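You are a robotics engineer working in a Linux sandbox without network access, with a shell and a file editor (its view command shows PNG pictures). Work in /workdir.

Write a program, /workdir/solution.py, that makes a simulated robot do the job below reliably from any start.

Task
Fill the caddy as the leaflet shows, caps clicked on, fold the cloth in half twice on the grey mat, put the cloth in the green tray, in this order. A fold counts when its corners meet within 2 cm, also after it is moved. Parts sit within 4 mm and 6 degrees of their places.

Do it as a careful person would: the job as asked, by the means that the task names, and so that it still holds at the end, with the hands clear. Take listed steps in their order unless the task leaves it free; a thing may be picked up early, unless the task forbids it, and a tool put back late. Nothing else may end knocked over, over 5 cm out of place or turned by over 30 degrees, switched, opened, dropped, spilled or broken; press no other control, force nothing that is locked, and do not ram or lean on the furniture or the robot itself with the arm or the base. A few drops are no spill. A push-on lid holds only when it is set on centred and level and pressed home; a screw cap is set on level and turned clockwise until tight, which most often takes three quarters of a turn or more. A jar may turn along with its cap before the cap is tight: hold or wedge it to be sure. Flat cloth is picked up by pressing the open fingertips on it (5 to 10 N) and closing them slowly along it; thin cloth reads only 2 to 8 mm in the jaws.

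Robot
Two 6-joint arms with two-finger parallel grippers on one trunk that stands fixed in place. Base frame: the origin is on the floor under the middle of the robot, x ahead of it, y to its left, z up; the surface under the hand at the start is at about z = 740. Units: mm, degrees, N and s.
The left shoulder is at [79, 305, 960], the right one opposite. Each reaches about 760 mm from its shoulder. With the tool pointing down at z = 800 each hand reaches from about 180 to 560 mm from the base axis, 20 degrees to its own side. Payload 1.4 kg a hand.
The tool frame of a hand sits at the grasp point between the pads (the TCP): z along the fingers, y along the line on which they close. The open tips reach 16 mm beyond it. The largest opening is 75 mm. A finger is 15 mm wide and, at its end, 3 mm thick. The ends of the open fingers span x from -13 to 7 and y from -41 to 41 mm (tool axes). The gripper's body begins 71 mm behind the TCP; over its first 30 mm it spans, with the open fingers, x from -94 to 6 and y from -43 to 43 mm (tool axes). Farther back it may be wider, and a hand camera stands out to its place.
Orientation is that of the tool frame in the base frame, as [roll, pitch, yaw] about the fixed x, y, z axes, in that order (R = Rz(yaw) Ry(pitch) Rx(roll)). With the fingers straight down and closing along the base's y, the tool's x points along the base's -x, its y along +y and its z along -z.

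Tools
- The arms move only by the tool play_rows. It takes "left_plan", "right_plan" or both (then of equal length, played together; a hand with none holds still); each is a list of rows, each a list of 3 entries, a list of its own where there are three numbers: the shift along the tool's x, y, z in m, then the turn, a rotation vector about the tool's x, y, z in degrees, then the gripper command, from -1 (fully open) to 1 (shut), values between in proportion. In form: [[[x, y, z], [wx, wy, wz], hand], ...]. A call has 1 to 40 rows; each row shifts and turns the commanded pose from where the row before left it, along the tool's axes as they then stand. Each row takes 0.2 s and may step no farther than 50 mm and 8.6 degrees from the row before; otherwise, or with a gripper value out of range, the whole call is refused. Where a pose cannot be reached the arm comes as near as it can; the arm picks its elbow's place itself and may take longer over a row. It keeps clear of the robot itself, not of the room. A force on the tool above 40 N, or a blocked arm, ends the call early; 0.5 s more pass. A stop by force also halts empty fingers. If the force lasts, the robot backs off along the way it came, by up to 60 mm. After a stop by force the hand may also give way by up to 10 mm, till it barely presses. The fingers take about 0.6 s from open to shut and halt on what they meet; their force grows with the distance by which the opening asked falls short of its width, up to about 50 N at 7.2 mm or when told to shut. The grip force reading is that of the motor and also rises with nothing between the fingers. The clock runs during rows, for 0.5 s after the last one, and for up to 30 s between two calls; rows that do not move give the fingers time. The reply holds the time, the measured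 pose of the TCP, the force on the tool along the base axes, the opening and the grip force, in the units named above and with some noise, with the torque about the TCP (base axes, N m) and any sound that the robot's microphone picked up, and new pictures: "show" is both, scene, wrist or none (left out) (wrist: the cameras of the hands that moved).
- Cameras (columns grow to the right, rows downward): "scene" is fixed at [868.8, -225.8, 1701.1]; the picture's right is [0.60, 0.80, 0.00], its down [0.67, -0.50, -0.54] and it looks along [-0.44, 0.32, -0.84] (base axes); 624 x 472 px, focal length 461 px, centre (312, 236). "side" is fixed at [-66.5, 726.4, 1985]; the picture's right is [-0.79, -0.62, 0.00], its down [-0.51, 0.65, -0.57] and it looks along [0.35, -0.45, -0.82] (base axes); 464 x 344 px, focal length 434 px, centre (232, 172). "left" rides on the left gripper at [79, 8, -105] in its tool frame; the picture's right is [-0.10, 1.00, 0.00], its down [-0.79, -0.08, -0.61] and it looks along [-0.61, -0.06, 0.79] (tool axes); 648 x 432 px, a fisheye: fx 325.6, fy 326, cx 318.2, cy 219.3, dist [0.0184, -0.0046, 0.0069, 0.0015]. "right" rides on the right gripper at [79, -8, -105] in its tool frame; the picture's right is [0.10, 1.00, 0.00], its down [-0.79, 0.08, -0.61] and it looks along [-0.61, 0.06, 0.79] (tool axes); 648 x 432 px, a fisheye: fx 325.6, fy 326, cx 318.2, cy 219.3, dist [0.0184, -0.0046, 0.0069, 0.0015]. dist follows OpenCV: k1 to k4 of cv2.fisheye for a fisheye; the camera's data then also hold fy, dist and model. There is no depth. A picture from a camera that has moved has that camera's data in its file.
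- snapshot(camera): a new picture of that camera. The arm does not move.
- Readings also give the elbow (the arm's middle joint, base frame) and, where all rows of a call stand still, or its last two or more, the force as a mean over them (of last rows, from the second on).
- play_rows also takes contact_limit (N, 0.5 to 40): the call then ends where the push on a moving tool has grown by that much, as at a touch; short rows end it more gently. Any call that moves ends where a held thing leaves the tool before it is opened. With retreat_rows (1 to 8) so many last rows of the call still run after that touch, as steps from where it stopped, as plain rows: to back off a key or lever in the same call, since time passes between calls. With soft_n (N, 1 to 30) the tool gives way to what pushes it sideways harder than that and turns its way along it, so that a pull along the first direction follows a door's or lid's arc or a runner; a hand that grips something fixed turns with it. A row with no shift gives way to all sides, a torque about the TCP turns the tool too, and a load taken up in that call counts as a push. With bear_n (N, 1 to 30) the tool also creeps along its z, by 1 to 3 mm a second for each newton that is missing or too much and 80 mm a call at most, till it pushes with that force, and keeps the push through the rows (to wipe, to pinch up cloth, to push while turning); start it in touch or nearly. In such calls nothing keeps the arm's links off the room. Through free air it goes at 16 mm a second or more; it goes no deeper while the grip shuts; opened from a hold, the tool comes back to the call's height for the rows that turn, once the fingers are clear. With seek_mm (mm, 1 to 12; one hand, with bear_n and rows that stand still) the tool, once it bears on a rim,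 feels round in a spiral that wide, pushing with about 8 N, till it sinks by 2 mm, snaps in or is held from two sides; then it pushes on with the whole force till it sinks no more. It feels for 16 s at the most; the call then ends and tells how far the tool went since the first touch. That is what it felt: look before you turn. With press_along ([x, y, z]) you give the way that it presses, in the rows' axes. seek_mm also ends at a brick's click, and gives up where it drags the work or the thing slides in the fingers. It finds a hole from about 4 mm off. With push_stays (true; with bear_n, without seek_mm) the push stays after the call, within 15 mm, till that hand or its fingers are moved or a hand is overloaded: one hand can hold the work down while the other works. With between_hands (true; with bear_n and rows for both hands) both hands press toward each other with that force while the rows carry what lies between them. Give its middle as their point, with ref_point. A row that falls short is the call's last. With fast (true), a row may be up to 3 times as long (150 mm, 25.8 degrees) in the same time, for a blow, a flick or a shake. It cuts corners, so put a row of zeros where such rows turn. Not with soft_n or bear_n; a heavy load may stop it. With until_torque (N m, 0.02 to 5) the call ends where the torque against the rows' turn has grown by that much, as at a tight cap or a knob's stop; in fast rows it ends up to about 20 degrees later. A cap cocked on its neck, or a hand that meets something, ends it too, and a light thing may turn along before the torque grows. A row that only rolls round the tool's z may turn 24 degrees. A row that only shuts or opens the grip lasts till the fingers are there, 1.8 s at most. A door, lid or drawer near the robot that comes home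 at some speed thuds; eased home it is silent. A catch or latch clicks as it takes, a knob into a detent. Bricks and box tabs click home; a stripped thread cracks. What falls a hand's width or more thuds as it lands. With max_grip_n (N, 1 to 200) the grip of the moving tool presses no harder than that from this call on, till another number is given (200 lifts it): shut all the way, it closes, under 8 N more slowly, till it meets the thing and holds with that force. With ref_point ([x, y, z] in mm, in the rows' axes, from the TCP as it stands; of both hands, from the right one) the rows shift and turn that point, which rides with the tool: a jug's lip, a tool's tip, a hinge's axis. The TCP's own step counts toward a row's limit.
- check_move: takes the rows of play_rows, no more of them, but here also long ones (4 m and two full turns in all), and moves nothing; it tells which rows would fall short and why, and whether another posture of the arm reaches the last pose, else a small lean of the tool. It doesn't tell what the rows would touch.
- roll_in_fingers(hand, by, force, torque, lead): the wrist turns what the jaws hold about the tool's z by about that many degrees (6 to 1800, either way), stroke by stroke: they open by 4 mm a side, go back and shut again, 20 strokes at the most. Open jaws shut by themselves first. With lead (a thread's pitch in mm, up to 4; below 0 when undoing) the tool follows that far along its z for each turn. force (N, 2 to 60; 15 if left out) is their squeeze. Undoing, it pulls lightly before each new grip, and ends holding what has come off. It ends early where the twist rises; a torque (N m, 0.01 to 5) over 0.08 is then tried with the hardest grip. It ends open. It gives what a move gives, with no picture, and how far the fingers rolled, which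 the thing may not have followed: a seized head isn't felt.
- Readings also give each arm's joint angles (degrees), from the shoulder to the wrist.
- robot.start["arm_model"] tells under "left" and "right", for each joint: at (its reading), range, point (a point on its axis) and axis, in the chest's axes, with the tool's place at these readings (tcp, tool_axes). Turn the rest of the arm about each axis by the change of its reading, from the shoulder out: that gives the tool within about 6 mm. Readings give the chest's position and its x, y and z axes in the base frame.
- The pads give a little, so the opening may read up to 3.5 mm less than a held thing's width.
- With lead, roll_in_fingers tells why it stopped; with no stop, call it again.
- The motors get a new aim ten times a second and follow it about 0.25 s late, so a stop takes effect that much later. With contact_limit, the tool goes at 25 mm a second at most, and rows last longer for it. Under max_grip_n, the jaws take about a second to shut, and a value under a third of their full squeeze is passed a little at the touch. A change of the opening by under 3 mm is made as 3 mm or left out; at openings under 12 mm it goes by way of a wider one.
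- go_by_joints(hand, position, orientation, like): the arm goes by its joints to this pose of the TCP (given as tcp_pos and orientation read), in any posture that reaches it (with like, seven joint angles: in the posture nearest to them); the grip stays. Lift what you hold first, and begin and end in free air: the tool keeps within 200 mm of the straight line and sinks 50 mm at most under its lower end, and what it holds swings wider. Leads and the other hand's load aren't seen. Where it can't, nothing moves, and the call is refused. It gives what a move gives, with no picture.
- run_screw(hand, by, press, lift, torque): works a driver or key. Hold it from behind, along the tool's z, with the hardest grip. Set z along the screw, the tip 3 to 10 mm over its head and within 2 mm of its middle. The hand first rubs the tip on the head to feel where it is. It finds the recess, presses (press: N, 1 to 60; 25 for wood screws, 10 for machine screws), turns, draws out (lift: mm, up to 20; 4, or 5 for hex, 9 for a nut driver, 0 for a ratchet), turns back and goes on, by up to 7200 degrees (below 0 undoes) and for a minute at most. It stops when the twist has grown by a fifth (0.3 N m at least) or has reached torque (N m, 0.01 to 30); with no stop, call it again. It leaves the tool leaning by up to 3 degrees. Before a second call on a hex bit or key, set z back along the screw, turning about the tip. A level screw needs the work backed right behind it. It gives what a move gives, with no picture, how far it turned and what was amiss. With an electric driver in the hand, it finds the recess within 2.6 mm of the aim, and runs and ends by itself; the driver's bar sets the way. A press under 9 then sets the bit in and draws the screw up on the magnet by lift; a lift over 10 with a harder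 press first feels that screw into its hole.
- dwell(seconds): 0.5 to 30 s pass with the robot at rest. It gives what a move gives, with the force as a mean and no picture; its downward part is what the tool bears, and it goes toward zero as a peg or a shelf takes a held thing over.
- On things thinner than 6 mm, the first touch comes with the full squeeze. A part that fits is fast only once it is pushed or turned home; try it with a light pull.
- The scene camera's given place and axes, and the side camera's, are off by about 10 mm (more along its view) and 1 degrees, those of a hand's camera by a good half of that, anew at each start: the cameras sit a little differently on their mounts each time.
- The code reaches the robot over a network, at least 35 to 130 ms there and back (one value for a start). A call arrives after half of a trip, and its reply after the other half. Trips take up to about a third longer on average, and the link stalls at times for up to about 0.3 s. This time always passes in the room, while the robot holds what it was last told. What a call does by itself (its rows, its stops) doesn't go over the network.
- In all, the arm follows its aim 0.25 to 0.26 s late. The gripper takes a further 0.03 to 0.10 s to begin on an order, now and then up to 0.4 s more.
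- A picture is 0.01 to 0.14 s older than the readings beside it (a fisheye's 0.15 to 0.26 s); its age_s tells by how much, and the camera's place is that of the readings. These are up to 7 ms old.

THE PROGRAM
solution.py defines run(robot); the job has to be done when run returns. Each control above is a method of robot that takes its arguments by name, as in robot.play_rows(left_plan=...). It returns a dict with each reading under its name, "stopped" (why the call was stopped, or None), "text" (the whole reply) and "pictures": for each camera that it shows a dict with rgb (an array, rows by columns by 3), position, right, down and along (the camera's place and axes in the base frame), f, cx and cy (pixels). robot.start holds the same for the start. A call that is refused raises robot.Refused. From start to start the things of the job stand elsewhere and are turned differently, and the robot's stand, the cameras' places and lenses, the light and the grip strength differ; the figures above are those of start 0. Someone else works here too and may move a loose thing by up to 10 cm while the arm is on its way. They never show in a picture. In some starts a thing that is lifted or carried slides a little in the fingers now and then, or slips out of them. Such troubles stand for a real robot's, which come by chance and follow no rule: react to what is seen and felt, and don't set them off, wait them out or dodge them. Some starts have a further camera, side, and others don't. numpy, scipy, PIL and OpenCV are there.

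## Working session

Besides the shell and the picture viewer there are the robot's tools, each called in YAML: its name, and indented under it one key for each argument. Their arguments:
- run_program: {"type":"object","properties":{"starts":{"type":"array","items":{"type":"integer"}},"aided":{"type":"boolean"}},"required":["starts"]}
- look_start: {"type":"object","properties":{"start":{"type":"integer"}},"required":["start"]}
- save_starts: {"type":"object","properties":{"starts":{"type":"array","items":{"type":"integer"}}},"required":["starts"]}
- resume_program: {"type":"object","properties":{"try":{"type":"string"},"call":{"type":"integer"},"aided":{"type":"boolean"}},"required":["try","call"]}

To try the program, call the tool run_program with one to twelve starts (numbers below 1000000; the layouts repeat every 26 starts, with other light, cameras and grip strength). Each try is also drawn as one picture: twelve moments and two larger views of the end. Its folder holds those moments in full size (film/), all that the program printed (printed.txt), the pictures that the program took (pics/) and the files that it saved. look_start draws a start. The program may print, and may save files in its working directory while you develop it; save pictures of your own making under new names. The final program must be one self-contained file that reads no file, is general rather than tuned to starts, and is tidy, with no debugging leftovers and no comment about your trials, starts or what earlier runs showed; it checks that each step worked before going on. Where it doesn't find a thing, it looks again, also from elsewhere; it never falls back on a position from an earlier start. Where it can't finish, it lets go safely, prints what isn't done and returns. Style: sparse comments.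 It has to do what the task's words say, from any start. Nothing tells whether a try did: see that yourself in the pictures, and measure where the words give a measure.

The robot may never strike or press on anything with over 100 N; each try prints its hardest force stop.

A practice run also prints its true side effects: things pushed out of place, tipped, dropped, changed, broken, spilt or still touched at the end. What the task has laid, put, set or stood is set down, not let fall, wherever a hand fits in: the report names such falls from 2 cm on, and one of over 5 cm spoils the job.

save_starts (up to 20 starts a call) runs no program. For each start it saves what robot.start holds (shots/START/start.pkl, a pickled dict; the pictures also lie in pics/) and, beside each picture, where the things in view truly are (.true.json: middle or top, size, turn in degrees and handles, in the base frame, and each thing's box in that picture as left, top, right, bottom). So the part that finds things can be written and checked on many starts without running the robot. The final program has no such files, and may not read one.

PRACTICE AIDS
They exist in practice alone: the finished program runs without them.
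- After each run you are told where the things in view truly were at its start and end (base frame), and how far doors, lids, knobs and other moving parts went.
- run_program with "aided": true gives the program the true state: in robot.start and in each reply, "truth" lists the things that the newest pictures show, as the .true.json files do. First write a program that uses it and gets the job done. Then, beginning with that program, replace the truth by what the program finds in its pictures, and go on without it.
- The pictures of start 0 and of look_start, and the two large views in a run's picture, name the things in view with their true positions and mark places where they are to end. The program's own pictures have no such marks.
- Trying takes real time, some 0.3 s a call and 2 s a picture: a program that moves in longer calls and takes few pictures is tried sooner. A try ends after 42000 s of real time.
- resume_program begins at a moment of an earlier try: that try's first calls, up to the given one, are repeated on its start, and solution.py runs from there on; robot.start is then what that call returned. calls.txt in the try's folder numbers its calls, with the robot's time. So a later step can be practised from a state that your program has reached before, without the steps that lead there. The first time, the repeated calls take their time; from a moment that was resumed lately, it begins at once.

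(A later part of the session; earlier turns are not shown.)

```bash
cd /workdir && cat src/j_hands.py
```

```text
SIGHT = unit([-.3, 0, .95])
SQUEEZE = {MARKER: 30, CAP: 30, BOTTLE: 20, ERASER: 25, CADDY: 40}
TIPPED = 12.
END_FOR_END = Pose(CAP_LENGTH * UP, rot(1, 180))
ON_TABLE, IN_CADDY, UNMOVED = [6, 6, 1, .4, .4, 6], [1.5, 1.5, 1.5, 1.5, 1.5, 1], [.4, .4, .3, .2, .2, .3]
GRIPPED, SLID, TURNED = [1.5, .7, .6, .5, .8, .5], [5, .7, 5, 2, .3, 2], [4, .7, 2, 1, 5, 1]


class Hands(Planner):
    """Finds, takes and puts down rigid things."""

    def gaze(self, spot, distance=220., skip=(), along_=None, arms=None, near=None, unlike=()):
        """A picture of a spot: from above, or at a slant along a given direction; and not like earlier views."""
        draw = lambda low, high: self.chance.uniform(low, high, 4000)
        for farthest, arm in product((1.7, 2.4), arms or self.arms):
            R = aim(draw(-130, 130), draw(-40, 65), draw(-40, 40))
            rays, far = R @ SIGHT, draw(farthest / 2, farthest)
            eyes = spot - (distance * far)[:, None] * rays
            q = arm.joints(Pose(eyes - R @ arm.mount.p, R))
            angle = 5 * (1 + rays[:, 2]) if along_ is None else 8 * np.abs(np.abs(rays @ along_) - .75)
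            cost = (norm((q - arm.q) * EFFORT) / 70 if near is None else norm((q - near) * EFFORT) / 15) + 2 * far + angle
            cost += sum(8 * np.maximum(1 - norm(rays - unit(spot - view.pose.p)) / .7, 0) for view in unlike)
            good = np.nonzero((slack(q) > 5) & (rays[:, 2] < -.45) & (q[:, 1] > -30))[0]
            good = good[np.argsort(cost[good])][:250]
            if len(good):
                if not self.other(arm).held:
                    self.park(self.other(arm))
                balls = arm.balls(q[good], OPEN, arm.load())
                good = good[(gap(self.obstacles(arm), balls) > 22) & (gap(self.other(arm).solids(), balls, 50) > 40)]
                sights = spot - rays[good, None] * np.arange(25., 300, 5)[:, None]
                cost[good] += 4 * (gap(self.scenery(skip), np.dstack([sights, np.zeros(sights.shape[:2])])) < 15)
            if len(good):
                self.travel(arm, q[good[cost[good].argmin()]])
                if not arm.held:
                    arm.grip = -1.
                return self.look(arm)
        raise Stuck('no camera can be brought to look there')

    def blockers(self, thing, view):
        held = view.arm.held
        return self.scenery([thing]) + ([solid.at(view.tool * view.arm.hold) for solid in held.shape.solids] if held else [])

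    def alike(self, thing):
        return [solid for other in self.markers + self.caps if other is not thing and other.colour == thing.colour for solid in other.solids()]

    def refit(self, thing, view, reaches=(14, 8, 4, 2), least=.5, hidden_counts=False):
        """Corrects the pose of a thing from a picture; tells whether it was seen there."""
        measure = lambda spread, reaches: fit(thing.shape, thing.pose, [view], spread, reaches, self.blockers(thing, view), about=thing.middle())
        pose, score = measure(IN_CADDY if thing.base else ON_TABLE, reaches)
        if thing is self.caddy and 0 <= score < .7:
            unmoved, doubt = measure(UNMOVED, (3, 2))
            log('   unmoved? %.2f / %.2f' % (doubt, score), pose.p - thing.pose.p)  # dev
            if doubt > score - .15:
                pose, score = unmoved, max(score, doubt)
        self.note('refit', thing, pose, score)  # dev
        if score > least:
            self.shift(thing, pose)
        return score > least or hidden_counts and score < 0

    def inspect(self, thing, unlike=()):
        return self.gaze(thing.middle(), 200., [thing], thing.pose.R[:, 2] if thing.shape is CAP else None, unlike=unlike)

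    def find(self, thing):
        """Looks at a thing where it was last seen; failing that, ever wider around."""
        views, last = [], thing.pose and thing.middle()
        for _ in range(3 * bool(thing.pose)):
            views.append(self.inspect(thing, views))
            if self.refit(thing, views[-1], least=.6):
                return views[-1]
            self.locate(thing, views)
        sweeps = [(self.left, self.on_mat(0, 330), 8, 200), (self.left, self.on_mat(0, 100), 8, 200), (self.right, self.on_mat(0, -250), 8, 200)]
        for sweep in [(view.arm, last, 5, 90) for view in views[:1]] + sweeps[::-1 if thing is self.tray else 1]:
            if self.locate(thing, self.tour(*sweep)) and self.refit(thing, view := self.inspect(thing)):
                return view
        raise Lost(f'the {thing.name} was not found')

    def facing(self, cap, view):
        """Above zero where the cap's pose starts at its open end, which looks dark."""
        eye = cap.pose.inv().carry(view.pose.p[None])[0]
        end = CAP_LENGTH * (eye[2] > CAP_LENGTH / 2)
        level = lambda points: sample(view.colour, view.pixels(cap.pose.carry(np.array(points, float)))).max(1) + .005
        centre = np.percentile(level(np.concatenate([circle(0, 0, end, radius, 8) for radius in (1.5, 3.5, 5.5)])), 15)
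        ring, side = np.median(level(circle(0, 0, end, 8.8))), np.median(level([[*(10 * unit(eye[:2])), z] for z in range(8, 33, 6)]))
        log('   cap end %.2f ring %.2f side %.2f' % (centre, ring, side)); self.crop(view, cap.middle(), 'end')  # dev
        plain = np.clip(abs(unit(eye - end * UP)[2]) * 4 - 1, 0, 1)
        return plain * np.clip(np.log(centre / np.sqrt(ring * side) / .53), -.7, .7) * (1 if end else -1)

    def face_cap(self, cap, view):
        views, vote = [view], self.facing(cap, view)
        while abs(vote) < .3 and len(views) < 3:
            views.append(self.inspect(cap, views))
            vote += self.facing(cap, views[-1]) if self.refit(cap, views[-1]) else 0
        if vote < 0:
            cap.pose = cap.pose * END_FOR_END

    def relax(self, arm):
        self.play({arm: np.linspace(arm.order, arm.q, 4)[1:]})
        arm.lead[:] = 0

    def take(self, thing, stance):
        arm, planned = stance.arm, thing.pose
        self.park(self.other(arm))
        self.grip(arm, stance.opening, 1)
        self.travel(arm, arm.joints(stance.tool.shifted(stance.way)))
        view = self.look(arm)
        self.crop(view, thing.middle(), 'pre')  # dev
        if not self.refit(thing, view) or norm((thing.pose * planned.inv() * stance.tool).p - stance.tool.p) > 8:
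            raise Stuck(f'the {thing.name} has moved')
        tool, way = thing.pose * planned.inv() * stance.tool, unit(stance.way)
        tool = Pose(tool.p, rot(2, bearing((tool.R @ stance.tool.R.T)[:, 0])) @ stance.tool.R)
        self.glide(arm, tool.shifted(22 * way))
        self.settle(arm, (tool * Pose(PAD)).p + 22 * way, PAD, 1.5)
        self.glide(arm, tool, 8)
        self.settle(arm, (tool * Pose(PAD)).p, PAD, 1., 2)
        if norm((arm.tool() * Pose(PAD)).p - (tool * Pose(PAD)).p) > 6:
            self.relax(arm)
            self.glide(arm, arm.tool().shifted(stance.way), 12)
            raise Stuck(f'the fingers met something beside the {thing.name}')
        self.grip(arm, 0, 1, max_grip_n=SQUEEZE[thing.shape])
        arm.held, arm.hold, arm.grasp, thing.base = thing, stance.hold, stance.hold, None
        log('   gripped', arm.opening, 'of', stance.width, 'miss', (tool.inv() * arm.tool()).p)  # dev
        if not -5 < arm.opening - stance.width < 5:
            self.let_go(arm, stance.way, stance.opening)
            raise Stuck(f'the {thing.name} was missed')
        self.glide(arm, arm.tool().shifted(35 * UP), 10)

    def slides(self, arm, swings, lengths):
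        """Poses into which the held thing may have turned and slid."""
        axis = arm.grasp.R[:, 0 if arm.held.shape is ERASER else 2]
        return [Pose(PAD, rot(1, swing)) * arm.grasp.shifted(length * axis - PAD) for swing in swings for length in lengths]

    def swing(self, arm):
        """By how much the held thing has turned between the fingers, as the other hand's camera sees it; None if it does not."""
        thing, tool, other = arm.held, arm.tool(), self.other(arm)
        try:
            view = self.gaze((tool * arm.hold * Pose(thing.shape.middle)).p, along_=tool.R[:, 1], arms=[other])
        except Stuck:
            return None
        finally:
            self.park(other)
        measure = lambda start: fit(thing.shape, start, [view], [6, 3, 6, 2, 8, 2], (10, 6, 3, 2), arm.solids() + self.scenery(), tool, PAD)
        hold, score = max(map(measure, self.slides(arm, range(-36, 37, 12), (-10, 0, 10))), key=lambda found: found[1])
        log('   swing %.2f' % score, turn_of(hold.R @ arm.grasp.R.T), 'tilt %.0f true' % np.degrees(np.arccos((tool * hold).R[2, 2])), [t.get('tilt') for k, t in self.robot.truth.items() if 'bottle' in k]); self.crop(view, tool.p, 'swing')  # dev
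        return turn_of(hold.R @ arm.grasp.R.T)[1] if score > .5 else None

    def check_hold(self, arm, view, doubtful=False):
        """Measures how the thing lies in the fingers, where it may have slid or turned."""
        thing = arm.held
        if arm.opening < 9:
            raise Slipped(thing.name)

        def measure(start, spread):
            hold, score = fit(thing.shape, start, [view], spread, (8, 5, 3, 2), frame=view.tool, about=PAD, alike=self.alike(thing))
            return hold, score, score - norm((hold * arm.grasp.inv() * Pose(PAD)).p - PAD) / 80 - norm(turn_of(hold.R @ arm.grasp.R.T)) / 100

        hold, score, _ = measure(arm.grasp, GRIPPED)
        swing = self.swing(arm) if thing.shape is BOTTLE and (doubtful or score < .65) else None
        turned = swing is not None and abs(swing) > 3
        if turned or 0 <= score < .65:
            swings, spread = ((0, -12, 12, -25, 25), TURNED) if swing is None else ([swing], SLID)
            slid, better, _ = max((measure(start, spread) for start in self.slides(arm, swings, (0, -7, 7, -14, 14))), key=lambda found: found[2])
            log('   slid? %.2f -> %.2f' % (score, better))  # dev
            if turned or better > max(score + .15, .6):
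                arm.grasp, arm.hold, hold, score = slid, slid, slid, better
        log('   hold %.2f' % score, (hold * arm.grasp.inv() * Pose(PAD)).p - PAD, turn_of(hold.R @ arm.grasp.R.T), arm.opening)  # dev
        if score > .4:
            arm.hold = hold

    def let_go(self, arm, way, opening):
        thing = arm.held
        self.grip(arm, opening, 3)
        thing.pose, arm.held = arm.tool() * arm.hold, None
        self.glide(arm, arm.tool().shifted(way), 12)

    def align(self, arm, base, target, within):
        """Brings the held thing to a pose that is given relative to a base, watching both; fails if the base has gone."""
        for _ in range(5):
            view = self.look(arm)
            self.crop(view, (base.pose * target).p, 'put')  # dev
            self.check_hold(arm, view)
            if view.sees((base.pose * target).carry(np.array([[0, 0, -12.]])))[0] and not self.refit(base, view, (8, 4, 2), .35, True):
                return False
            now, goal = arm.tool() * arm.hold, base.pose * target
            miss, skew = goal.p - now.p, norm(turn_of(now.R.T @ goal.R))
            log('   miss', miss, 'skew %.1f' % skew)  # dev
            if skew > 7:
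                return False
            if norm(miss[:2]) < 2 * within and abs(miss[2]) < 4 and skew < 2:
                self.settle(arm, goal.p, arm.hold.p, within)
                break
            if skew > 1.5 or norm(miss) > 15:
                self.glide(arm, goal.shifted(2 * UP) * arm.hold.inv(), 10)
            self.settle(arm, goal.p, arm.hold.p, within)
        return True

    def slant(self, arm, entry):
        """The side to which a round thing can best be tipped over its hole, so that one edge of it dips in."""
        sides = rot(2, np.arange(0, 360, 30))[..., 0]
        tools = Pose(entry.p, turn(TIPPED * np.cross(UP, sides)) @ entry.R) * arm.hold.inv()
        q = np.array([arm.joints(tools.shifted(shift)) for shift in (14 * UP - 4 * sides, 3 * sides - 10 * UP)])
        room = gap(self.surroundings(arm, []), arm.balls(np.nan_to_num(q), arm.opening), 12.).min(0)
        return sides[np.argmax(np.minimum(room, 2 * slack(q).min(0)) - 12 * tools.R[:, 2, 2] + self.chance.uniform(0, 1, len(sides)))]

    def entry(self, arm, seat, goal):
        """The pose from which the held thing is felt into its seat, and the side on which it then touches the wall."""
        shape, side, R = arm.held.shape, 0 * UP, goal.R
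        if shape in (MARKER, BOTTLE):
            side = self.slant(arm, goal.shifted(seat.depth * UP))
            R = turn(TIPPED * np.cross(UP, side)) @ R
        if shape is ERASER:
            side = -seat.frame().R[:, 1]
        pose = Pose(goal.p - 3.3 * side, R)
        return pose.shifted((seat.mouth() + 4.5 - shape.bottom(pose)) * UP), side

    def leaving(self, arm, seat):
        options = self.leaves(arm, arm.held, seat, Holds(stack([arm.hold]), [arm.opening + 1], [0]))
        log('   put cost %.0f' % options.cost.min(), self.desc(options.stance(0, options.cost.argmin())))  # dev
        return options.stance(0, options.cost.argmin()) if np.isfinite(options.cost.min()) else None

    def lower(self, arm, goal, height, leeway=10., shift=0.):
        """Brings the held thing upright to a height over its goal; sideways it stays where it is, within a leeway."""
        off = ((arm.tool() * arm.hold).p + shift - goal.p) * [1, 1, 0]
        self.glide(arm, goal.shifted(off * leeway / max(norm(off), leeway, .01) + height * UP) * arm.hold.inv(), 5, False)
        log('   lowered', (arm.tool() * arm.hold).p - goal.p)  # dev

    def set_down(self, arm, seat):
        """Puts the held thing on the table."""
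        thing = arm.held
        self.check_hold(arm, self.look(arm), True)
        raised = (Seat(None, list(seat.poses().shifted(height * UP)), 0, seat.costs) for height in (0, 4, 9, 15))
        stance = next(filter(None, (self.leaving(arm, seat) for seat in raised)), None)
        if not stance:
            raise Stuck(f'the {thing.name} cannot be put down as it is held')
        goal = stance.tool * arm.hold
        self.travel(arm, arm.joints(stance.tool.shifted(28 * UP)))
        self.settle(arm, goal.p + 24 * UP, arm.hold.p, 2, 2)
        self.lower(arm, goal, -2)
        self.relax(arm)
        self.let_go(arm, stance.way, stance.opening + 1)
        thing.pose = goal.shifted((TABLE - thing.shape.bottom(goal)) * UP)

    def enter(self, arm, seat, side, goal):
        """Feels the held thing into its seat; tells whether it went in."""
        shifts = [-8 * UP, 7 * side - 3 * UP, -5 * UP] if side.any() else [-14 * UP]
        across = np.cross(UP, side) if side.any() else arm.tool().R[:, 1]
        for k, shift in enumerate(shifts + [6 * across - UP, -12 * across - UP, 6 * across - 2 * UP]):
            self.push(arm, shift, arm.hold.p)
            now = arm.tool() * arm.hold
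            log('   dip', now.p - goal.p, '%.1f' % (seat.mouth() - arm.held.shape.bottom(now)))  # dev
            if k >= len(shifts) - 1 and arm.held.shape.bottom(now) < seat.mouth() - 5.5:
                break
        else:
            return False
        leeway = 2.5 if arm.held.shape in (MARKER, BOTTLE) else 10.
        if side.any():
            self.lower(arm, goal, max(now.p[2] - 4 - goal.p[2], 0), leeway, -1.5 * side)
        for leeway in (leeway, 0):
            self.lower(arm, goal, -1, leeway)
            if (arm.tool() * arm.hold).p[2] < goal.p[2] + 8:
                return True
        return False

    def insert(self, arm, seat):
        """Brings the held thing into a seat in the caddy and lets go of it there."""
        thing, base, sure, stance, misses = arm.held, seat.base, False, None, 0
        for _ in range(6):
            stance = self.leaving(arm, seat) or sure and stance
            if not stance or misses > 1 + (thing.shape is not CAP):
                break
            goal = stance.tool * stance.hold
            entry, side = self.entry(arm, seat, goal)
            place, entry = base.pose.inv() * goal, base.pose.inv() * entry
            hover = lambda: arm.joints((base.pose * entry).shifted(5 * UP) * arm.hold.inv())
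            if not sure:
                view = self.gaze([*goal.p[:2], seat.mouth()], 170., [base], arms=[arm], near=hover())
                self.crop(view, base.middle(), 'base')  # dev
                self.check_hold(arm, view, K('doubt', False))
                if not self.refit(base, view):
                    self.find(self.caddy)
                    continue
            if slack(hover()) < 0:
                continue
            self.travel(arm, hover())
            sure, snaps = self.align(arm, base, entry, .8), self.snaps
            if sure and self.enter(arm, seat, side, base.pose * place):
                self.crop(self.look(arm), goal.p, 'seated')  # dev
                thing.clicked = thing.shape is CAP and self.press(arm, snaps)
                self.relax(arm)
                self.let_go(arm, stance.way, stance.opening + 1)
                if base.base:
                    base.pose = self.seat(base).poses()[0]
                thing.pose, thing.base = base.pose * seat.places[0], base
                return
            misses += sure
            self.relax(arm)
            self.lift(arm, seat.mouth() + 10)
            if sure and thing.shape is BOTTLE:
                self.check_hold(arm, self.look(arm), True)
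        raise Stuck(f'the {thing.name} does not go in')

    def lift(self, arm, level):
        """Lifts the held thing straight up till it clears a level."""
        height = level - arm.held.shape.bottom(arm.tool() * arm.hold)
        if height > 1:
            self.nudge(arm, height * UP, arm.hold.p, int(height / 7) + 1)

    def put(self, arm, seat):
        (self.insert if seat.base else self.set_down)(arm, seat)

    def press(self, arm, snaps):
        """Presses the held cap home, ever harder; tells whether more than so many snaps have been heard."""
        with suppress(Halted):
            self.grip(arm, 0, 1, max_grip_n=200)
            for force in range(6, 34, 3):
                self.play({arm: np.linspace(arm.order, self.bearing_on(arm, -force * UP, arm.hold.p), 4)[1:]})
                log('   press', force, (arm.tool() * arm.hold).p, arm.force, self.snaps - snaps)  # dev
                if self.snaps > snaps:
                    break
        return self.snaps > snaps

    def push(self, arm, shift, point, rows=3):
        """Adds a shift to what the strong joints are told, whatever holds the tool back."""
        change = np.r_[np.linalg.solve(arm.levers(point)[:, :3], shift), 0, 0, 0]
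        lead = np.where(np.abs(change) > .025, np.sign(change), arm.lead)
        start, arm.lead = arm.order + STICTION * (lead - arm.lead), lead
        self.play({arm: start + np.outer(np.arange(1, rows + 1) / rows, change)})
```

```bash
cd /workdir && ls runs | grep '^164' ; cat lg.sh; ./lg.sh 164_start66 'STUCK|^eraser|Stopped|seated\?.*eraser|BRING|stand' 60
```

```text
164_start1025
164_start48
164_start49
164_start51
164_start59
164_start64
164_start66
164_start68
164_start69
164_start71
164_start73
164_start76
#!/bin/bash
# lg.sh RUN_startS 'from-regex' nlines
grep -a -m1 -A$3 -E "$2" runs/$1/out.txt | sed -E 's/ +/ /g; s/\[ /[/g; s/ \]/]/g; s/ tilt None//; s/\.([] ])/\1/g' | cut -c1-${4:-110} | tr '\n' ';'; echo
eraser 0 328; refit eraser 0.94 moved [-0.2 0.1 0.8] err [0.7 0.6 1.4] tilt 0; take left tilt 29 q5 -16 q6 60 cost 35 True; refit eraser 0.96 moved [0.6 -1.3 -0.9] err [1.3 -0.7 0.5] tilt 0; gripped 49.0 of 44.5 miss [-3 4.2 -1.2]; put cost 14 left tilt 28 q5 -27 q6 91; slid? 0.30 -> 0.53; hold 0.30 [-1.2 -1 -0.3] [0.1 -0.2 0.4] 49.0; refit caddy 0.81 moved [-0.3 -0.7 0.4] err [-0.2 0.1 0.4] tilt 0; slid? 0.25 -> 0.46; hold 0.25 [-0.2 -0.9 -0.4] [0 -0.3 0] 49.0; unmoved? 0.62 / 0.61 [0 0.4 0.4]; refit caddy 0.62 moved [0.1 0.1 0.2] err [-0.1 0.3 0.6] tilt 0; miss [2.9 0.8 -3] skew 0.4; slid? 0.36 -> 0.52; hold 0.36 [-0.3 -0.2 0.4] [0.2 -0.4 0.7] 49.0; unmoved? 0.53 / 0.58 [0.3 0.1 0.2]; refit caddy 0.58 moved [0.1 0.1 0] err [-0 0.4 0.7] tilt 0; miss [-0.2 0.7 0.3] skew 0.7; dip [2.9 0.1 4.6] 3.0; dip [-4.2 -1.1 0.3] 7.1; dip [-2.3 -0.2 -1.8] 9.2; lowered [-1.5 -0.2 -0.7]; lowered [-1.1 -0.3 -0.4];eraser 1 357; unmoved? 0.43 / 0.46 [-1 1.9 0.8]; refit caddy 0.46 moved [0.1 0.7 -0.2] err [0.1 1.1 0.4] tilt 0; seated? [1.7 -0.2 1.2] tilt 1.8 eraser 0.67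 moved [1.7 -0.2 1.2] err [10.3 6.7 -13.8] tilt 0;checkpoint 359 eraser;bottle 0 359; refit bottle 0.73 moved [-1.1 0.3 -0.1] err [-1.3 1.8 0.9] tilt 0; take left tilt 61 q5 -4 q6 -0 cost 7 True; refit bottle 0.66 moved [3.6 0.5 -1.3] err [2.3 2.3 -0.4] tilt 0; gripped 36.1 of 36.5 miss [-1.6 1.7 -0]; put cost 4 left tilt 60 q5 -46 q6 32; swing 0.79 [0.3 -3.1 -0.2] tilt 55 true [59]; slid? 0.61 -> 0.72; hold 0.72 [0 0 0] [0 0 0] 36.0; unmoved? 0.46 / 0.47 [-0.3 -1.9 0]; refit caddy 0.47 moved [-0.1 -0.1 0] err [-0 1 0.4] tilt 0; unmoved? 0.38 / 0.47 [-0.7 -1.7 0.5]; refit caddy 0.47 moved [-0.3 -0 -0.1] err [-0.3 1.1 0.4] tilt 0; unmoved? 0.50 / 0.56 [-0.8 0.4 0.6]; refit caddy 0.56 moved [-0.4 -0.3 -0] err [-0.4 0.8 0.4] tilt 0; unmoved? 0.35 / 0.49 [-2.8 -2.1 -0.5]; refit caddy 0.49 moved [0.1 -0.9 -0.2] err [0.2 0.3 0.2] tilt 0; unmoved? 0.45 / 0.47 [-0.6 -1 0.3]; refit caddy 0.47 moved [-0.1 -0.6 0] err [1.5 -0.2 -1.5] tilt 0; STUCK the caddy was not found 440; hold 0.75 [-0.3 -0.3 -0.2] [-0.2 0.1 0.3] 36.0; put cost 11 left tilt 57 q5 -59 q6 75; lowered [3 0.2 0.4];bottle 1 450; refit bottle 0.88 moved [0.1 7.1 0] err [-0.8 1.2 0] tilt 0; take left tilt 43 q5 -45 q6 74 cost 8 True; refit bottle 1.00 moved [1.7 -2.4 -1] err [0.9 -1.3 -0.9] tilt 0; gripped 36.2 of 36.5 miss [0.7 -1.7 -1.4]; put cost 4 left tilt 42 q5 13 q6 -20; hold 0.84 [-1.5 -0.3 -0.2] [-0.3 0.3 0.3] 36.2; unmoved? 0.41 / 0.51 [-1.4 -0.5 1.9]; refit caddy 0.51 moved [0.5 0 0.7] err [2.1 0.4 -0.8] tilt 0;
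```

```bash
cd /workdir && ls runs/164_start66 | grep -v '^v_' | head; ls runs/164_start66 | grep '^v_' | awk -F_ '$2>=325 && $2<=362' | tr '\n' ' '; cat cv.sh; grep -a -i eraser runs/164_start66/text.txt | cut -c1-400 | head
```

```text
c_085_pre.jpg
c_091_base.jpg
c_093_put.jpg
c_096_put.jpg
c_102_seated.jpg
c_107_check.jpg
c_112_pre.jpg
c_118_base.jpg
c_120_put.jpg
c_125_put.jpg
#!/bin/bash
# cv.sh cols globs... : montage of scene crops (round the cloth) and wrist pictures
python3 - "$@" <<'PY'
import glob,cv2,sys,numpy as np
from mont import mont
F=[f for g in sys.argv[2:] for f in sorted(glob.glob('runs/'+g),key=lambda f:(f.split('/')[1],f.split('/')[-1][2:]))];ims=[]
for f in F:
    im=cv2.imread(f)
    if '/s_' in f:
        b,g,r=np.moveaxis(im.astype(float),-1,0);n,_,st,c=cv2.connectedComponentsWithStats(np.uint8((b>1.5*r)&(b>1.1*g)&(b>40)));k=1+st[1:,4].argmax() if n>1 else 0;w=int(max(st[k,2],st[k,3],90)*.7)
        x,y=int(st[k,0]+st[k,2]/2),int(st[k,1]+st[k,3]/2);im=cv2.resize(cv2.copyMakeBorder(im,w,w,w,w,0)[y:y+2*w,x:x+2*w],(300,300),interpolation=cv2.INTER_CUBIC)
    else: im=cv2.resize(im[0:400,124:524],(300,300))
    ims.append(np.uint8(255*(im/255.)**.8))
mont(ims,int(sys.argv[1]),'tmp/a.png',1,[f[5:8]+'.'+f.split('/')[1].split('start')[1]+f.split('/')[-1][1:-4] for f in F])
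PY
```

```bash
cd /workdir && ls runs/164_start66 | grep '^c_' | awk -F_ '$2>=325 && $2<=372' | tr '\n' ' '; ls runs/164_start66 | grep -v '^c_'; python3 - <<'E'
import glob,cv2,numpy as np
from mont import mont
F=[f for f in sorted(glob.glob('runs/164_start66/c_*')) if 325<=int(f.split('/')[-1].split('_')[1])<=360]
ims=[cv2.imread(f) for f in F]
print([i.shape for i in ims])
mont(ims,3,'tmp/a.png',1,[f.split('/')[-1] for f in F])
E
```

```text
c_333_pre.jpg c_343_base.jpg c_345_put.jpg c_348_put.jpg c_354_seated.jpg c_359_check.jpg c_364_pre.jpg c_370_base.jpg calls.txt
ck_107_green-marker_270.9.pkl
ck_143_black-marker_333.8.pkl
ck_176_red-marker_393.1.pkl
ck_205_blue-marker_453.8.pkl
ck_235_green-cap_503.4.pkl
ck_262_black-cap_553.5.pkl
ck_296_red-cap_629.4.pkl
ck_328_blue-cap_699.9.pkl
ck_359_eraser_752.6.pkl
ck_481_bottle_1070.2.pkl
ck_78_survey_179.1.pkl
film
film.png
log.pkl
out.txt
pics
printed.txt
s_078_survey.png
solution.py
states.pkl
text.txt
[(432, 648, 3), (432, 648, 3), (432, 648, 3), (432, 648, 3), (432, 648, 3), (432, 648, 3)]
```

View /workdir/tmp/a.png

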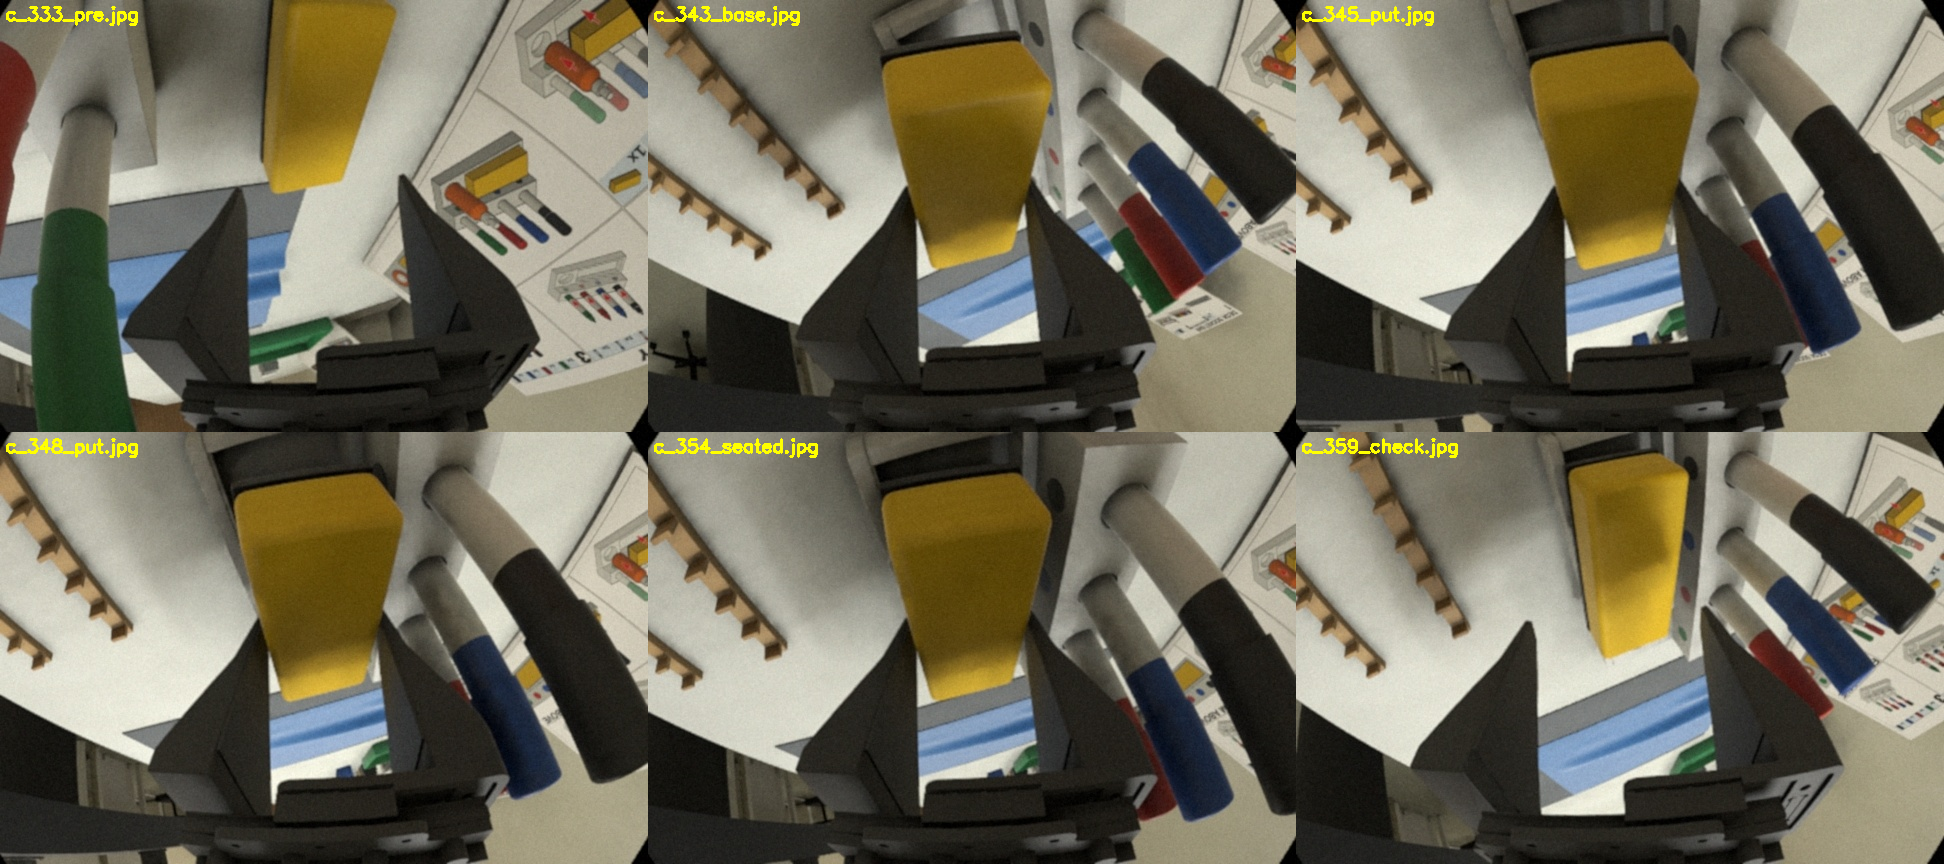

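```bash
cd /workdir && python3 - <<'E'
import glob,re,collections,numpy as np
D=collections.defaultdict(list);H=collections.defaultdict(list)
for f in glob.glob('runs/1[2-6][0-9]_*/out.txt'):
    cur=None
    for l in open(f,errors='ignore'):
        m=re.match(r'\s+gripped ([\d.]+) of ([\d.]+) miss \[(.*)\]',l)
        if m:
            cur=float(m[2]);D[cur].append((float(m[1])-cur,np.linalg.norm([float(x) for x in m[3].split()]),f[5:-8]))
        m=re.match(r'\s+hold ([-\d.]+)',l)
        if m and cur: H[cur].append((float(m[1]),f[5:-8]))
for k,v in D.items():
    a=np.array([x[0] for x in v]);b=np.array([x[1] for x in v])
    print(k,len(v),np.percentile(a,[0,1,5,50,95,99,100]).round(1),'miss',np.percentile(b,[50,95,99,100]).round(1),[(round(x[0],1),x[2]) for x in v if abs(x[0]-np.median(a))>1.5][:12])
    h=np.array([x[0] for x in H[k]]); print('   hold',np.percentile(h,[0,1,5,25,50]).round(2),collections.Counter(x[1] for x in H[k] if 0<=x[0]<.45).most_common(8))
E
./lg.sh 164_start73 '^black cap 0' 45
```

```text
36.5 134 [-0.9 -0.6 -0.6 -0.2  0.1  0.4  1.2] miss [1.4 3.  3.8 4.4] []
   hold [-1.    0.59  0.68  0.76  0.81] [('154_start32', 1)]
14.0 140 [-0.9 -0.9 -0.8 -0.6 -0.2  3.   3. ] miss [1.6 3.1 3.8 4.5] [(2.8, '164_start64'), (3.0, '164_start59'), (2.7, '164_start69'), (3.0, '164_start76'), (3.0, '147_start1'), (2.9, '164_start71'), (2.8, '154_start49')]
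   hold [0.65 0.67 0.71 0.81 0.85] []
20.0 157 [-19.1  -1.1  -0.8  -0.6  -0.4  -0.3  -0.2] miss [1.5 3.3 4.7 9. ] [(-19.1, '154_start35')]
   hold [-1.   -1.   -1.    0.83  0.94] []
44.5 42 [-0.1 -0.1 -0.1  0.   4.4  5.2  5.2] miss [1.9 5.  6.4 7.2] [(5.2, '164_start49'), (5.2, '164_start49'), (3.1, '164_start49'), (1.7, '147_start3'), (2.0, '147_start1'), (2.7, '164_start1025'), (4.5, '164_start66'), (2.7, '147_start11'), (1.7, '147_start14')]
   hold [0.19 0.21 0.29 0.75 0.81] [('164_start49', 4), ('164_start66', 3), ('164_start1025', 2), ('147_start11', 1), ('147_start14', 1)]
22.0 8 [-1.  -1.  -1.  -0.7 -0.6 -0.6 -0.6] miss [1.5 2.6 2.8 2.8] []
   hold [0.39 0.41 0.45 0.49 0.66] [('154_start35', 2)]
40.0 6 [-0.2 -0.2 -0.2 -0.1  0.1  0.1  0.1] miss [1.4 2.  2.  2.1] []
   hold [0.83 0.83 0.84 0.88 0.9 ] []
18.0 6 [-1.  -1.  -1.  -1.  -0.8 -0.8 -0.8] miss [1.9 2.9 3.  3. ] []
   hold [0.69 0.69 0.69 0.74 0.82] []
17.3 4 [-0.5 -0.5 -0.5 -0.5  6.6  7.6  7.8] miss [1.6 2.5 2.6 2.6] [(7.8, '164_start1025')]
   hold [0.68 0.69 0.72 0.84 0.89] []
39.5 4 [-0.1 -0.1 -0.1  0.   0.2  0.2  0.2] miss [1.2 2.3 2.4 2.5] []
   hold [0.92 0.92 0.93 0.98 1.  ] []
black cap 0 215; refit black cap 0.97 moved [0.7 0.5 0.3] err [0.5 1.3 0.9] tilt 90; cap end 0.15 ring 0.15 side 0.21; take left tilt 42 q5 -24 q6 28 cost 18 True; refit black cap 0.97 moved [0.1 -0.2 0.1] err [0.6 1.1 1.1] tilt 90; gripped 19.4 of 20.0 miss [0.5 0.5 -0.3]; put cost 10 left tilt 48 q5 -47 q6 -114; hold 0.94 [-0.4 0.1 -0] [0 0 0] 19.3; refit black marker 0.71 moved [6.5 1.1 2] err [5.8 0.1 3.6] tilt 0; put cost inf left tilt 47 q5 35 q6 138; STUCK the black cap does not go in 226;black cap 1 229; STUCK a hand is not free 229;black cap 2 232; STUCK a hand is not free 232;black cap 3 235; STUCK a hand is not free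 235;black cap 4 238; STUCK a hand is not free 238;black cap 5 241; STUCK a hand is not free 241;STUCK the black cap is not in its place fill place;
```

```bash
cd /workdir && cat src/i_plan.py; grep -n "def shift" -A12 src/h_survey.py src/g_motion.py | cut -d- -f3- | head -30
```

```text
PAD = np.array([.75, 0, 9])
HOPELESS = 100.
SPINS = Pose(np.zeros(3), rot(2, np.arange(0, 360, 10)))
HALF_TURNS = Pose(np.zeros(3), rot(2, np.array([0, 180])))
CORNERS = np.array([[-5.5, 0, 16, 0], [7, 0, 16, 0], [-62, 0, -38, 0], [-88, 0, -49, 0], [79, 0, -105, 18]])


def stack(poses):
    return Pose([pose.p for pose in poses], [pose.R for pose in poses])


class Holds:
    """Poses of a thing in the tool's frame, with the width between the jaws and how poor each hold is."""

    def __init__(self, pose, width, cost):
        self.pose, self.width, self.cost = pose, np.array(width, float), np.array(cost, float)

    def __getitem__(self, index):
        return Holds(self.pose[index], self.width[index], self.cost[index])

    def across(self):
        return np.abs(self.pose.R[..., 1, 2]) < .5


def holds_on(shape, stations, ends=(), rolls=(0,)):
    """Holds across a thing at stations (x, y, z, width, cost), and by its two ends."""
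    rows = [(*station, depth, roll, swing) for station in stations for depth in (7, 10, 13) for roll in rolls for swing in range(0, 360, 6)]
    rows += [(*station, depth, 90, swing) for station in ends for depth in (9, 13) for swing in (0, 3, 7)]
    rows = np.array(rows, float)
    width, cost, depth, roll, swing = rows[:, 3:].T
    R = rot(1, swing) @ rot(0, roll)
    pose = Pose(PAD + np.outer(depth - PAD[2], UP) - (R @ rows[:, :3, None])[..., 0], R)
    body = hand_balls('left', OPEN)
    free = gap(shape.solids, carry_balls(pose.inv(), body[body[:, 3] > 0])) > 8
    return Holds(pose, width, cost + np.interp(depth, [7, 10, 13], [0, 1, 5]))[free]


HOLDS = {MARKER: holds_on(MARKER, [(0, 0, 46, 18, 1), (0, 0, 60, 18, 0), (0, 0, 96, 17.3, 2), (0, 0, 105, 14, 4)]),
         CAP: holds_on(CAP, [(0, 0, 11, 20, 2), (0, 0, 20, 20, 0), (0, 0, 29, 20, .5)], [(0, 0, 20, 39.5, 1)]),
         BOTTLE: holds_on(BOTTLE, [(0, 0, 48, 36.5, 0), (0, 0, 66, 36.5, 0), (0, 0, 95, 22, 5)]),
         ERASER: holds_on(ERASER, [(x, 0, 22, 44.5, abs(x) / 20) for x in (-45, -30, -15, 0, 15, 30, 45)]),
         CADDY: holds_on(CADDY, [(x, 30, 36, 40, abs(x) / 20) for x in (-44, 0, 44)], rolls=(0, 180))}
RESTS = {MARKER: [lying(-64, 0, 9, 0)], CAP: [lying(-20, 0, 10, 0)] * 2 + [Pose()], BOTTLE: [Pose()], ERASER: [Pose()]}
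SKEWS = {CAP: [(yaw, 0) for yaw in (-15, 15, -28, 28)], MARKER: [(-12, 0), (12, 0)], BOTTLE: [], CADDY: [(0, -10), (0, 10), (0, -18), (0, 18)],
         ERASER: [(yaw, lean) for yaw in (0, -15, 15) for lean in (0, -10, 10, -18, 18)][1:]}


class Seat:
    """Where a thing belongs: poses relative to a base, how poor each is, and how deep the thing is sunk."""

    def __init__(self, base, places, depth, costs=0.):
        self.base, self.places, self.depth, self.costs = base, stack(places), depth, costs

    def frame(self):
        return self.base.pose if self.base else Pose()

    def poses(self):
        return self.frame() * self.places

    def mouth(self):
        return self.poses().p[0, 2] + self.depth


class Stance:
    """Where a hand takes or leaves a thing, and the way by which the empty hand comes or goes."""

    def __init__(self, arm, holds, opening, tool, way):
        self.arm, self.hold, self.width, self.opening, self.tool, self.way = arm, holds.pose, float(holds.width), opening, tool, way


class Options:
    """The costs of an arm having a thing at each of some poses, for each of some holds.

    A skew (yaw, lean) sets the jaws at a slant; they straighten the thing as they close."""

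    def __init__(self, arm, shape, poses, holds, solids, spare, lift, skew=(0, 0)):
        self.arm, self.holds, self.spare = arm, holds, spare + .5 * np.hypot(*skew)
        twins = {ERASER: HALF_TURNS, CADDY: HALF_TURNS[:1]}.get(shape, SPINS)
        pads = (poses[:, None] * twins[None] * (holds.pose.inv() * Pose(PAD))[:, None, None])[...]
        slant = rot(2, skew[0]) @ turn(skew[1] * poses.R[:, :, 0])
        self.tools = Pose(pads.p - .2 * abs(skew[1]) * UP, slant[:, None] @ pads.R) * Pose(-PAD)
        low = carry_balls(self.tools, CORNERS)
        index = np.nonzero((self.tools.R[..., 2, 2] < .1) & ((low[..., 2] - low[..., 3]).min(-1) > TABLE - 2))
        cost, tools = np.full(self.tools.R.shape[:3], np.inf), self.tools[index]
        balls = carry_balls(poses, shape.balls)
        above = (balls[..., 2] + balls[..., 3]).max(-1)[index[1]] - tools.p[:, 2]
        rise = UP - tools.R[..., 1] * tools.R[:, 2:, 1]
        ways = np.where(above[:, None] < 25, (above[:, None] + 42) * unit(rise), (50 + 35 * tools.R[:, 2:, 2] ** 2) * -tools.R[..., 2])
        reach = np.min([slack(arm.joints(tools.shifted(shift))) for shift in (0, lift * UP, ways)], 0)
        clear = np.where(reach > 1.5, 14., -1)
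        for shift in (0 * ways, ways / 2, 0 * ways + lift * UP, ways, ways / 4, 0 * ways + lift / 2 * UP):
            for width in np.unique(holds.width):
                left = np.nonzero((clear > 1.5) & (holds.width[index[0]] == width))[0]
                for part in np.array_split(left, len(left) // 1500 + 1):
                    balls = arm.balls(np.nan_to_num(arm.joints(tools[part].shifted(shift[part]))), width + self.spare)
                    balls[..., 3] += 4 * (balls[..., 3] > 0)
                    clear[part] = np.minimum(clear[part], gap(solids, balls, 14.))
        if any(skew):
            clear[gap(solids[2:], carry_balls(tools * holds.pose[index[0]], shape.balls), 1.) < -2] = -1
        cost[index] = np.where(clear > 1.5, 30 / np.maximum(clear, 1) + 40 / (np.clip(reach, 0, 25) + 2), np.inf)
        self.ways = np.zeros(cost.shape + (3,))
        self.ways[index] = ways
        self.cost, self.spin = cost.min(2) + .5 * np.hypot(*skew), cost.argmin(2)

    def stance(self, hold, pose):
        index = hold, pose, self.spin[hold, pose]
        return Stance(self.arm, self.holds[hold], self.holds.width[hold] + self.spare, self.tools[index], self.ways[index])


class Planner(Survey):
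    """Chooses how to take hold of things and where to put them down."""

    def surroundings(self, arm, skip):
        """What a hand must keep off at close quarters; the fingertips may graze the table."""
        return [box(-2000, 2000, -2000, 2000, 0, TABLE - 4), box(-MAT_HALF, MAT_HALF, -MAT_HALF, MAT_HALF, -50, -4).at(self.mat)
                ] + self.obstacles(arm, skip)[1:]

    def options(self, arm, thing, poses, holds, spare=13, lift=35, skew=(0, 0)):
        return Options(arm, thing.shape, poses, holds, self.surroundings(arm, [thing]), spare, lift, skew)

    def takes(self, thing):
        """Ways to take a thing where it is; slanted ones only where square ones are poor."""
        holds, poses = HOLDS[thing.shape], stack([thing.pose])
        found = [self.options(arm, thing, poses, holds) for arm in self.arms]
        if min((options.cost[:, 0] + holds.cost).min() for options in found) > 15:
            found += [self.options(arm, thing, poses, holds, skew=skew) for arm in self.arms for skew in SKEWS[thing.shape]]
        return [options for options in found if np.isfinite(options.cost).any()]

    def leaves(self, arm, thing, seat, holds):
        options = self.options(arm, thing, seat.poses(), holds, 5, max(seat.depth + 10, 30))
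        options.cost = np.where(holds.across()[:, None] | (seat.base is None), options.cost + seat.costs, np.inf)
        return options

    def clearings(self, thing, seat):
        """Places on the bare table to put a thing down, with the cost of bringing it to its seat from there."""
        draw = lambda low, high: self.chance.uniform(low, high, 1500)
        rests = RESTS[thing.shape]
        kinds = np.arange(1500) % len(rests)
        poses = self.mat * Pose(np.c_[draw(-190, 120), draw(MAT_HALF + 25, 490), draw(-2, -2)], rot(2, draw(0, 360))) * stack(rests)[kinds]
        balls = carry_balls(poses, thing.shape.balls)
        edge = carry_balls(self.mat.inv() * poses, thing.shape.balls)
        room = gap(self.fixtures[1:] + self.scenery([thing]), balls, 40.)
        room[((edge[..., 1] - edge[..., 3]).min(1) < MAT_HALF + 8) | (edge[..., 0].min(1) < -200)] = 0
        best = np.concatenate([np.argsort(-room * (kinds == k), kind='stable')[:36 // len(rests)] for k in range(len(rests))])
        poses, onward, holds = poses[best], np.full(36, np.inf), HOLDS[thing.shape]
        for arm in self.arms:
            cost = self.leaves(arm, thing, seat, holds).cost.min(1) + holds.cost + 6 * (arm is self.right)
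            few = self.some(cost)
            onward = np.r_[[onward], self.options(arm, thing, poses, holds[few]).cost + cost[few, None]].min(0)
        return Seat(None, list(poses), 0, np.where(room[best] > 10, onward, np.inf))

    def some(self, cost, count=50):
        return np.argsort(cost + self.chance.uniform(0, 5, len(cost)))[:min(np.isfinite(cost).sum(), count)]

    def choose(self, thing, takes, seat):
        """The cost and stance of the best take from which the thing can go straight to the seat."""
        best, holds = (np.inf, None), HOLDS[thing.shape]
        for arm in self.arms:
            mine = [options for options in takes if options.arm is arm]
            if mine:
                first = np.array([options.cost[:, 0] for options in mine]) + holds.cost + 6 * (arm is self.right)
                first += self.chance.uniform(0, 8 * thing.failures, first.shape)
                few = self.some(first.min(0), 50 if len(seat.places.p) > 30 else 400)
                cost = first.min(0)[few] + self.leaves(arm, thing, seat, holds[few]).cost.min(1)
                if cost.min() < best[0]:
                    hold = few[cost.argmin()]
                    best = cost.min(), mine[first[:, hold].argmin()].stance(hold, 0)
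        return best

    def plan(self, thing, seat):
        """How to take a thing, and where to bring it: to its seat, or to where it can be taken better."""
        takes = self.takes(thing)
        cost, stance = self.choose(thing, takes, seat)
        if cost > 32 - 6 * thing.failures and takes and thing.shape in RESTS:
            clearing = self.clearings(thing, seat)
            detour = self.choose(thing, takes, clearing)
            if detour[0] < cost:
                (cost, stance), seat = detour, clearing
        self.plan_cost = cost  # dev
        if stance is None:
            raise Stuck(f'no hand can bring the {thing.name} to its place')
        return stance, seat

    def seat(self, thing):
        if thing.shape is MARKER:
            return Seat(self.caddy, [Pose(HOLES[thing.colour] - HOLE_DEPTH * UP)], HOLE_DEPTH)
        if thing.shape is CAP:
            return Seat(self.markers[INKS.index(thing.colour)], [Pose(CAP_SEAT * UP)], MARKER_LENGTH - CAP_SEAT)
        if thing.shape is BOTTLE:
            return Seat(self.caddy, [Pose(RING)], DECK - FLOOR)
        leans, heights = np.array([(lean, height) for lean in (0, 6, 11, 16, 22) for height in (0, 4, 8)]).T
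        return Seat(self.caddy, [Pose(POCKET + (height + 22 * np.sin(np.radians(lean))) * UP, rot(0, lean))
                                 for lean, height in zip(leans, heights)], DECK - FLOOR, leans / 6 + heights / 4)
src/h_survey.py:83:    def shift(self, thing, pose):
        """Moves a thing, with all that sits in it."""
        for other in self.things:
            if other.base is thing:
                self.shift(other, pose * thing.pose.inv() * other.pose)
        thing.pose = pose

    def furnish(self):
        self.mat = self.mat * flat(0, 0, 0, -90 * round(bearing(self.mat.R[:, 0]) / 90))
        self.caddy, self.tray = Thing('caddy', CADDY), Thing('tray', TRAY, 'green')
        self.bottle, self.eraser = Thing('bottle', BOTTLE, 'orange'), Thing('eraser', ERASER, 'yellow')
        self.markers = [Thing(ink + ' marker', MARKER, ink) for ink in INKS]
        self.caps = [Thing(ink + ' cap', CAP, ink) for ink in INKS]
```

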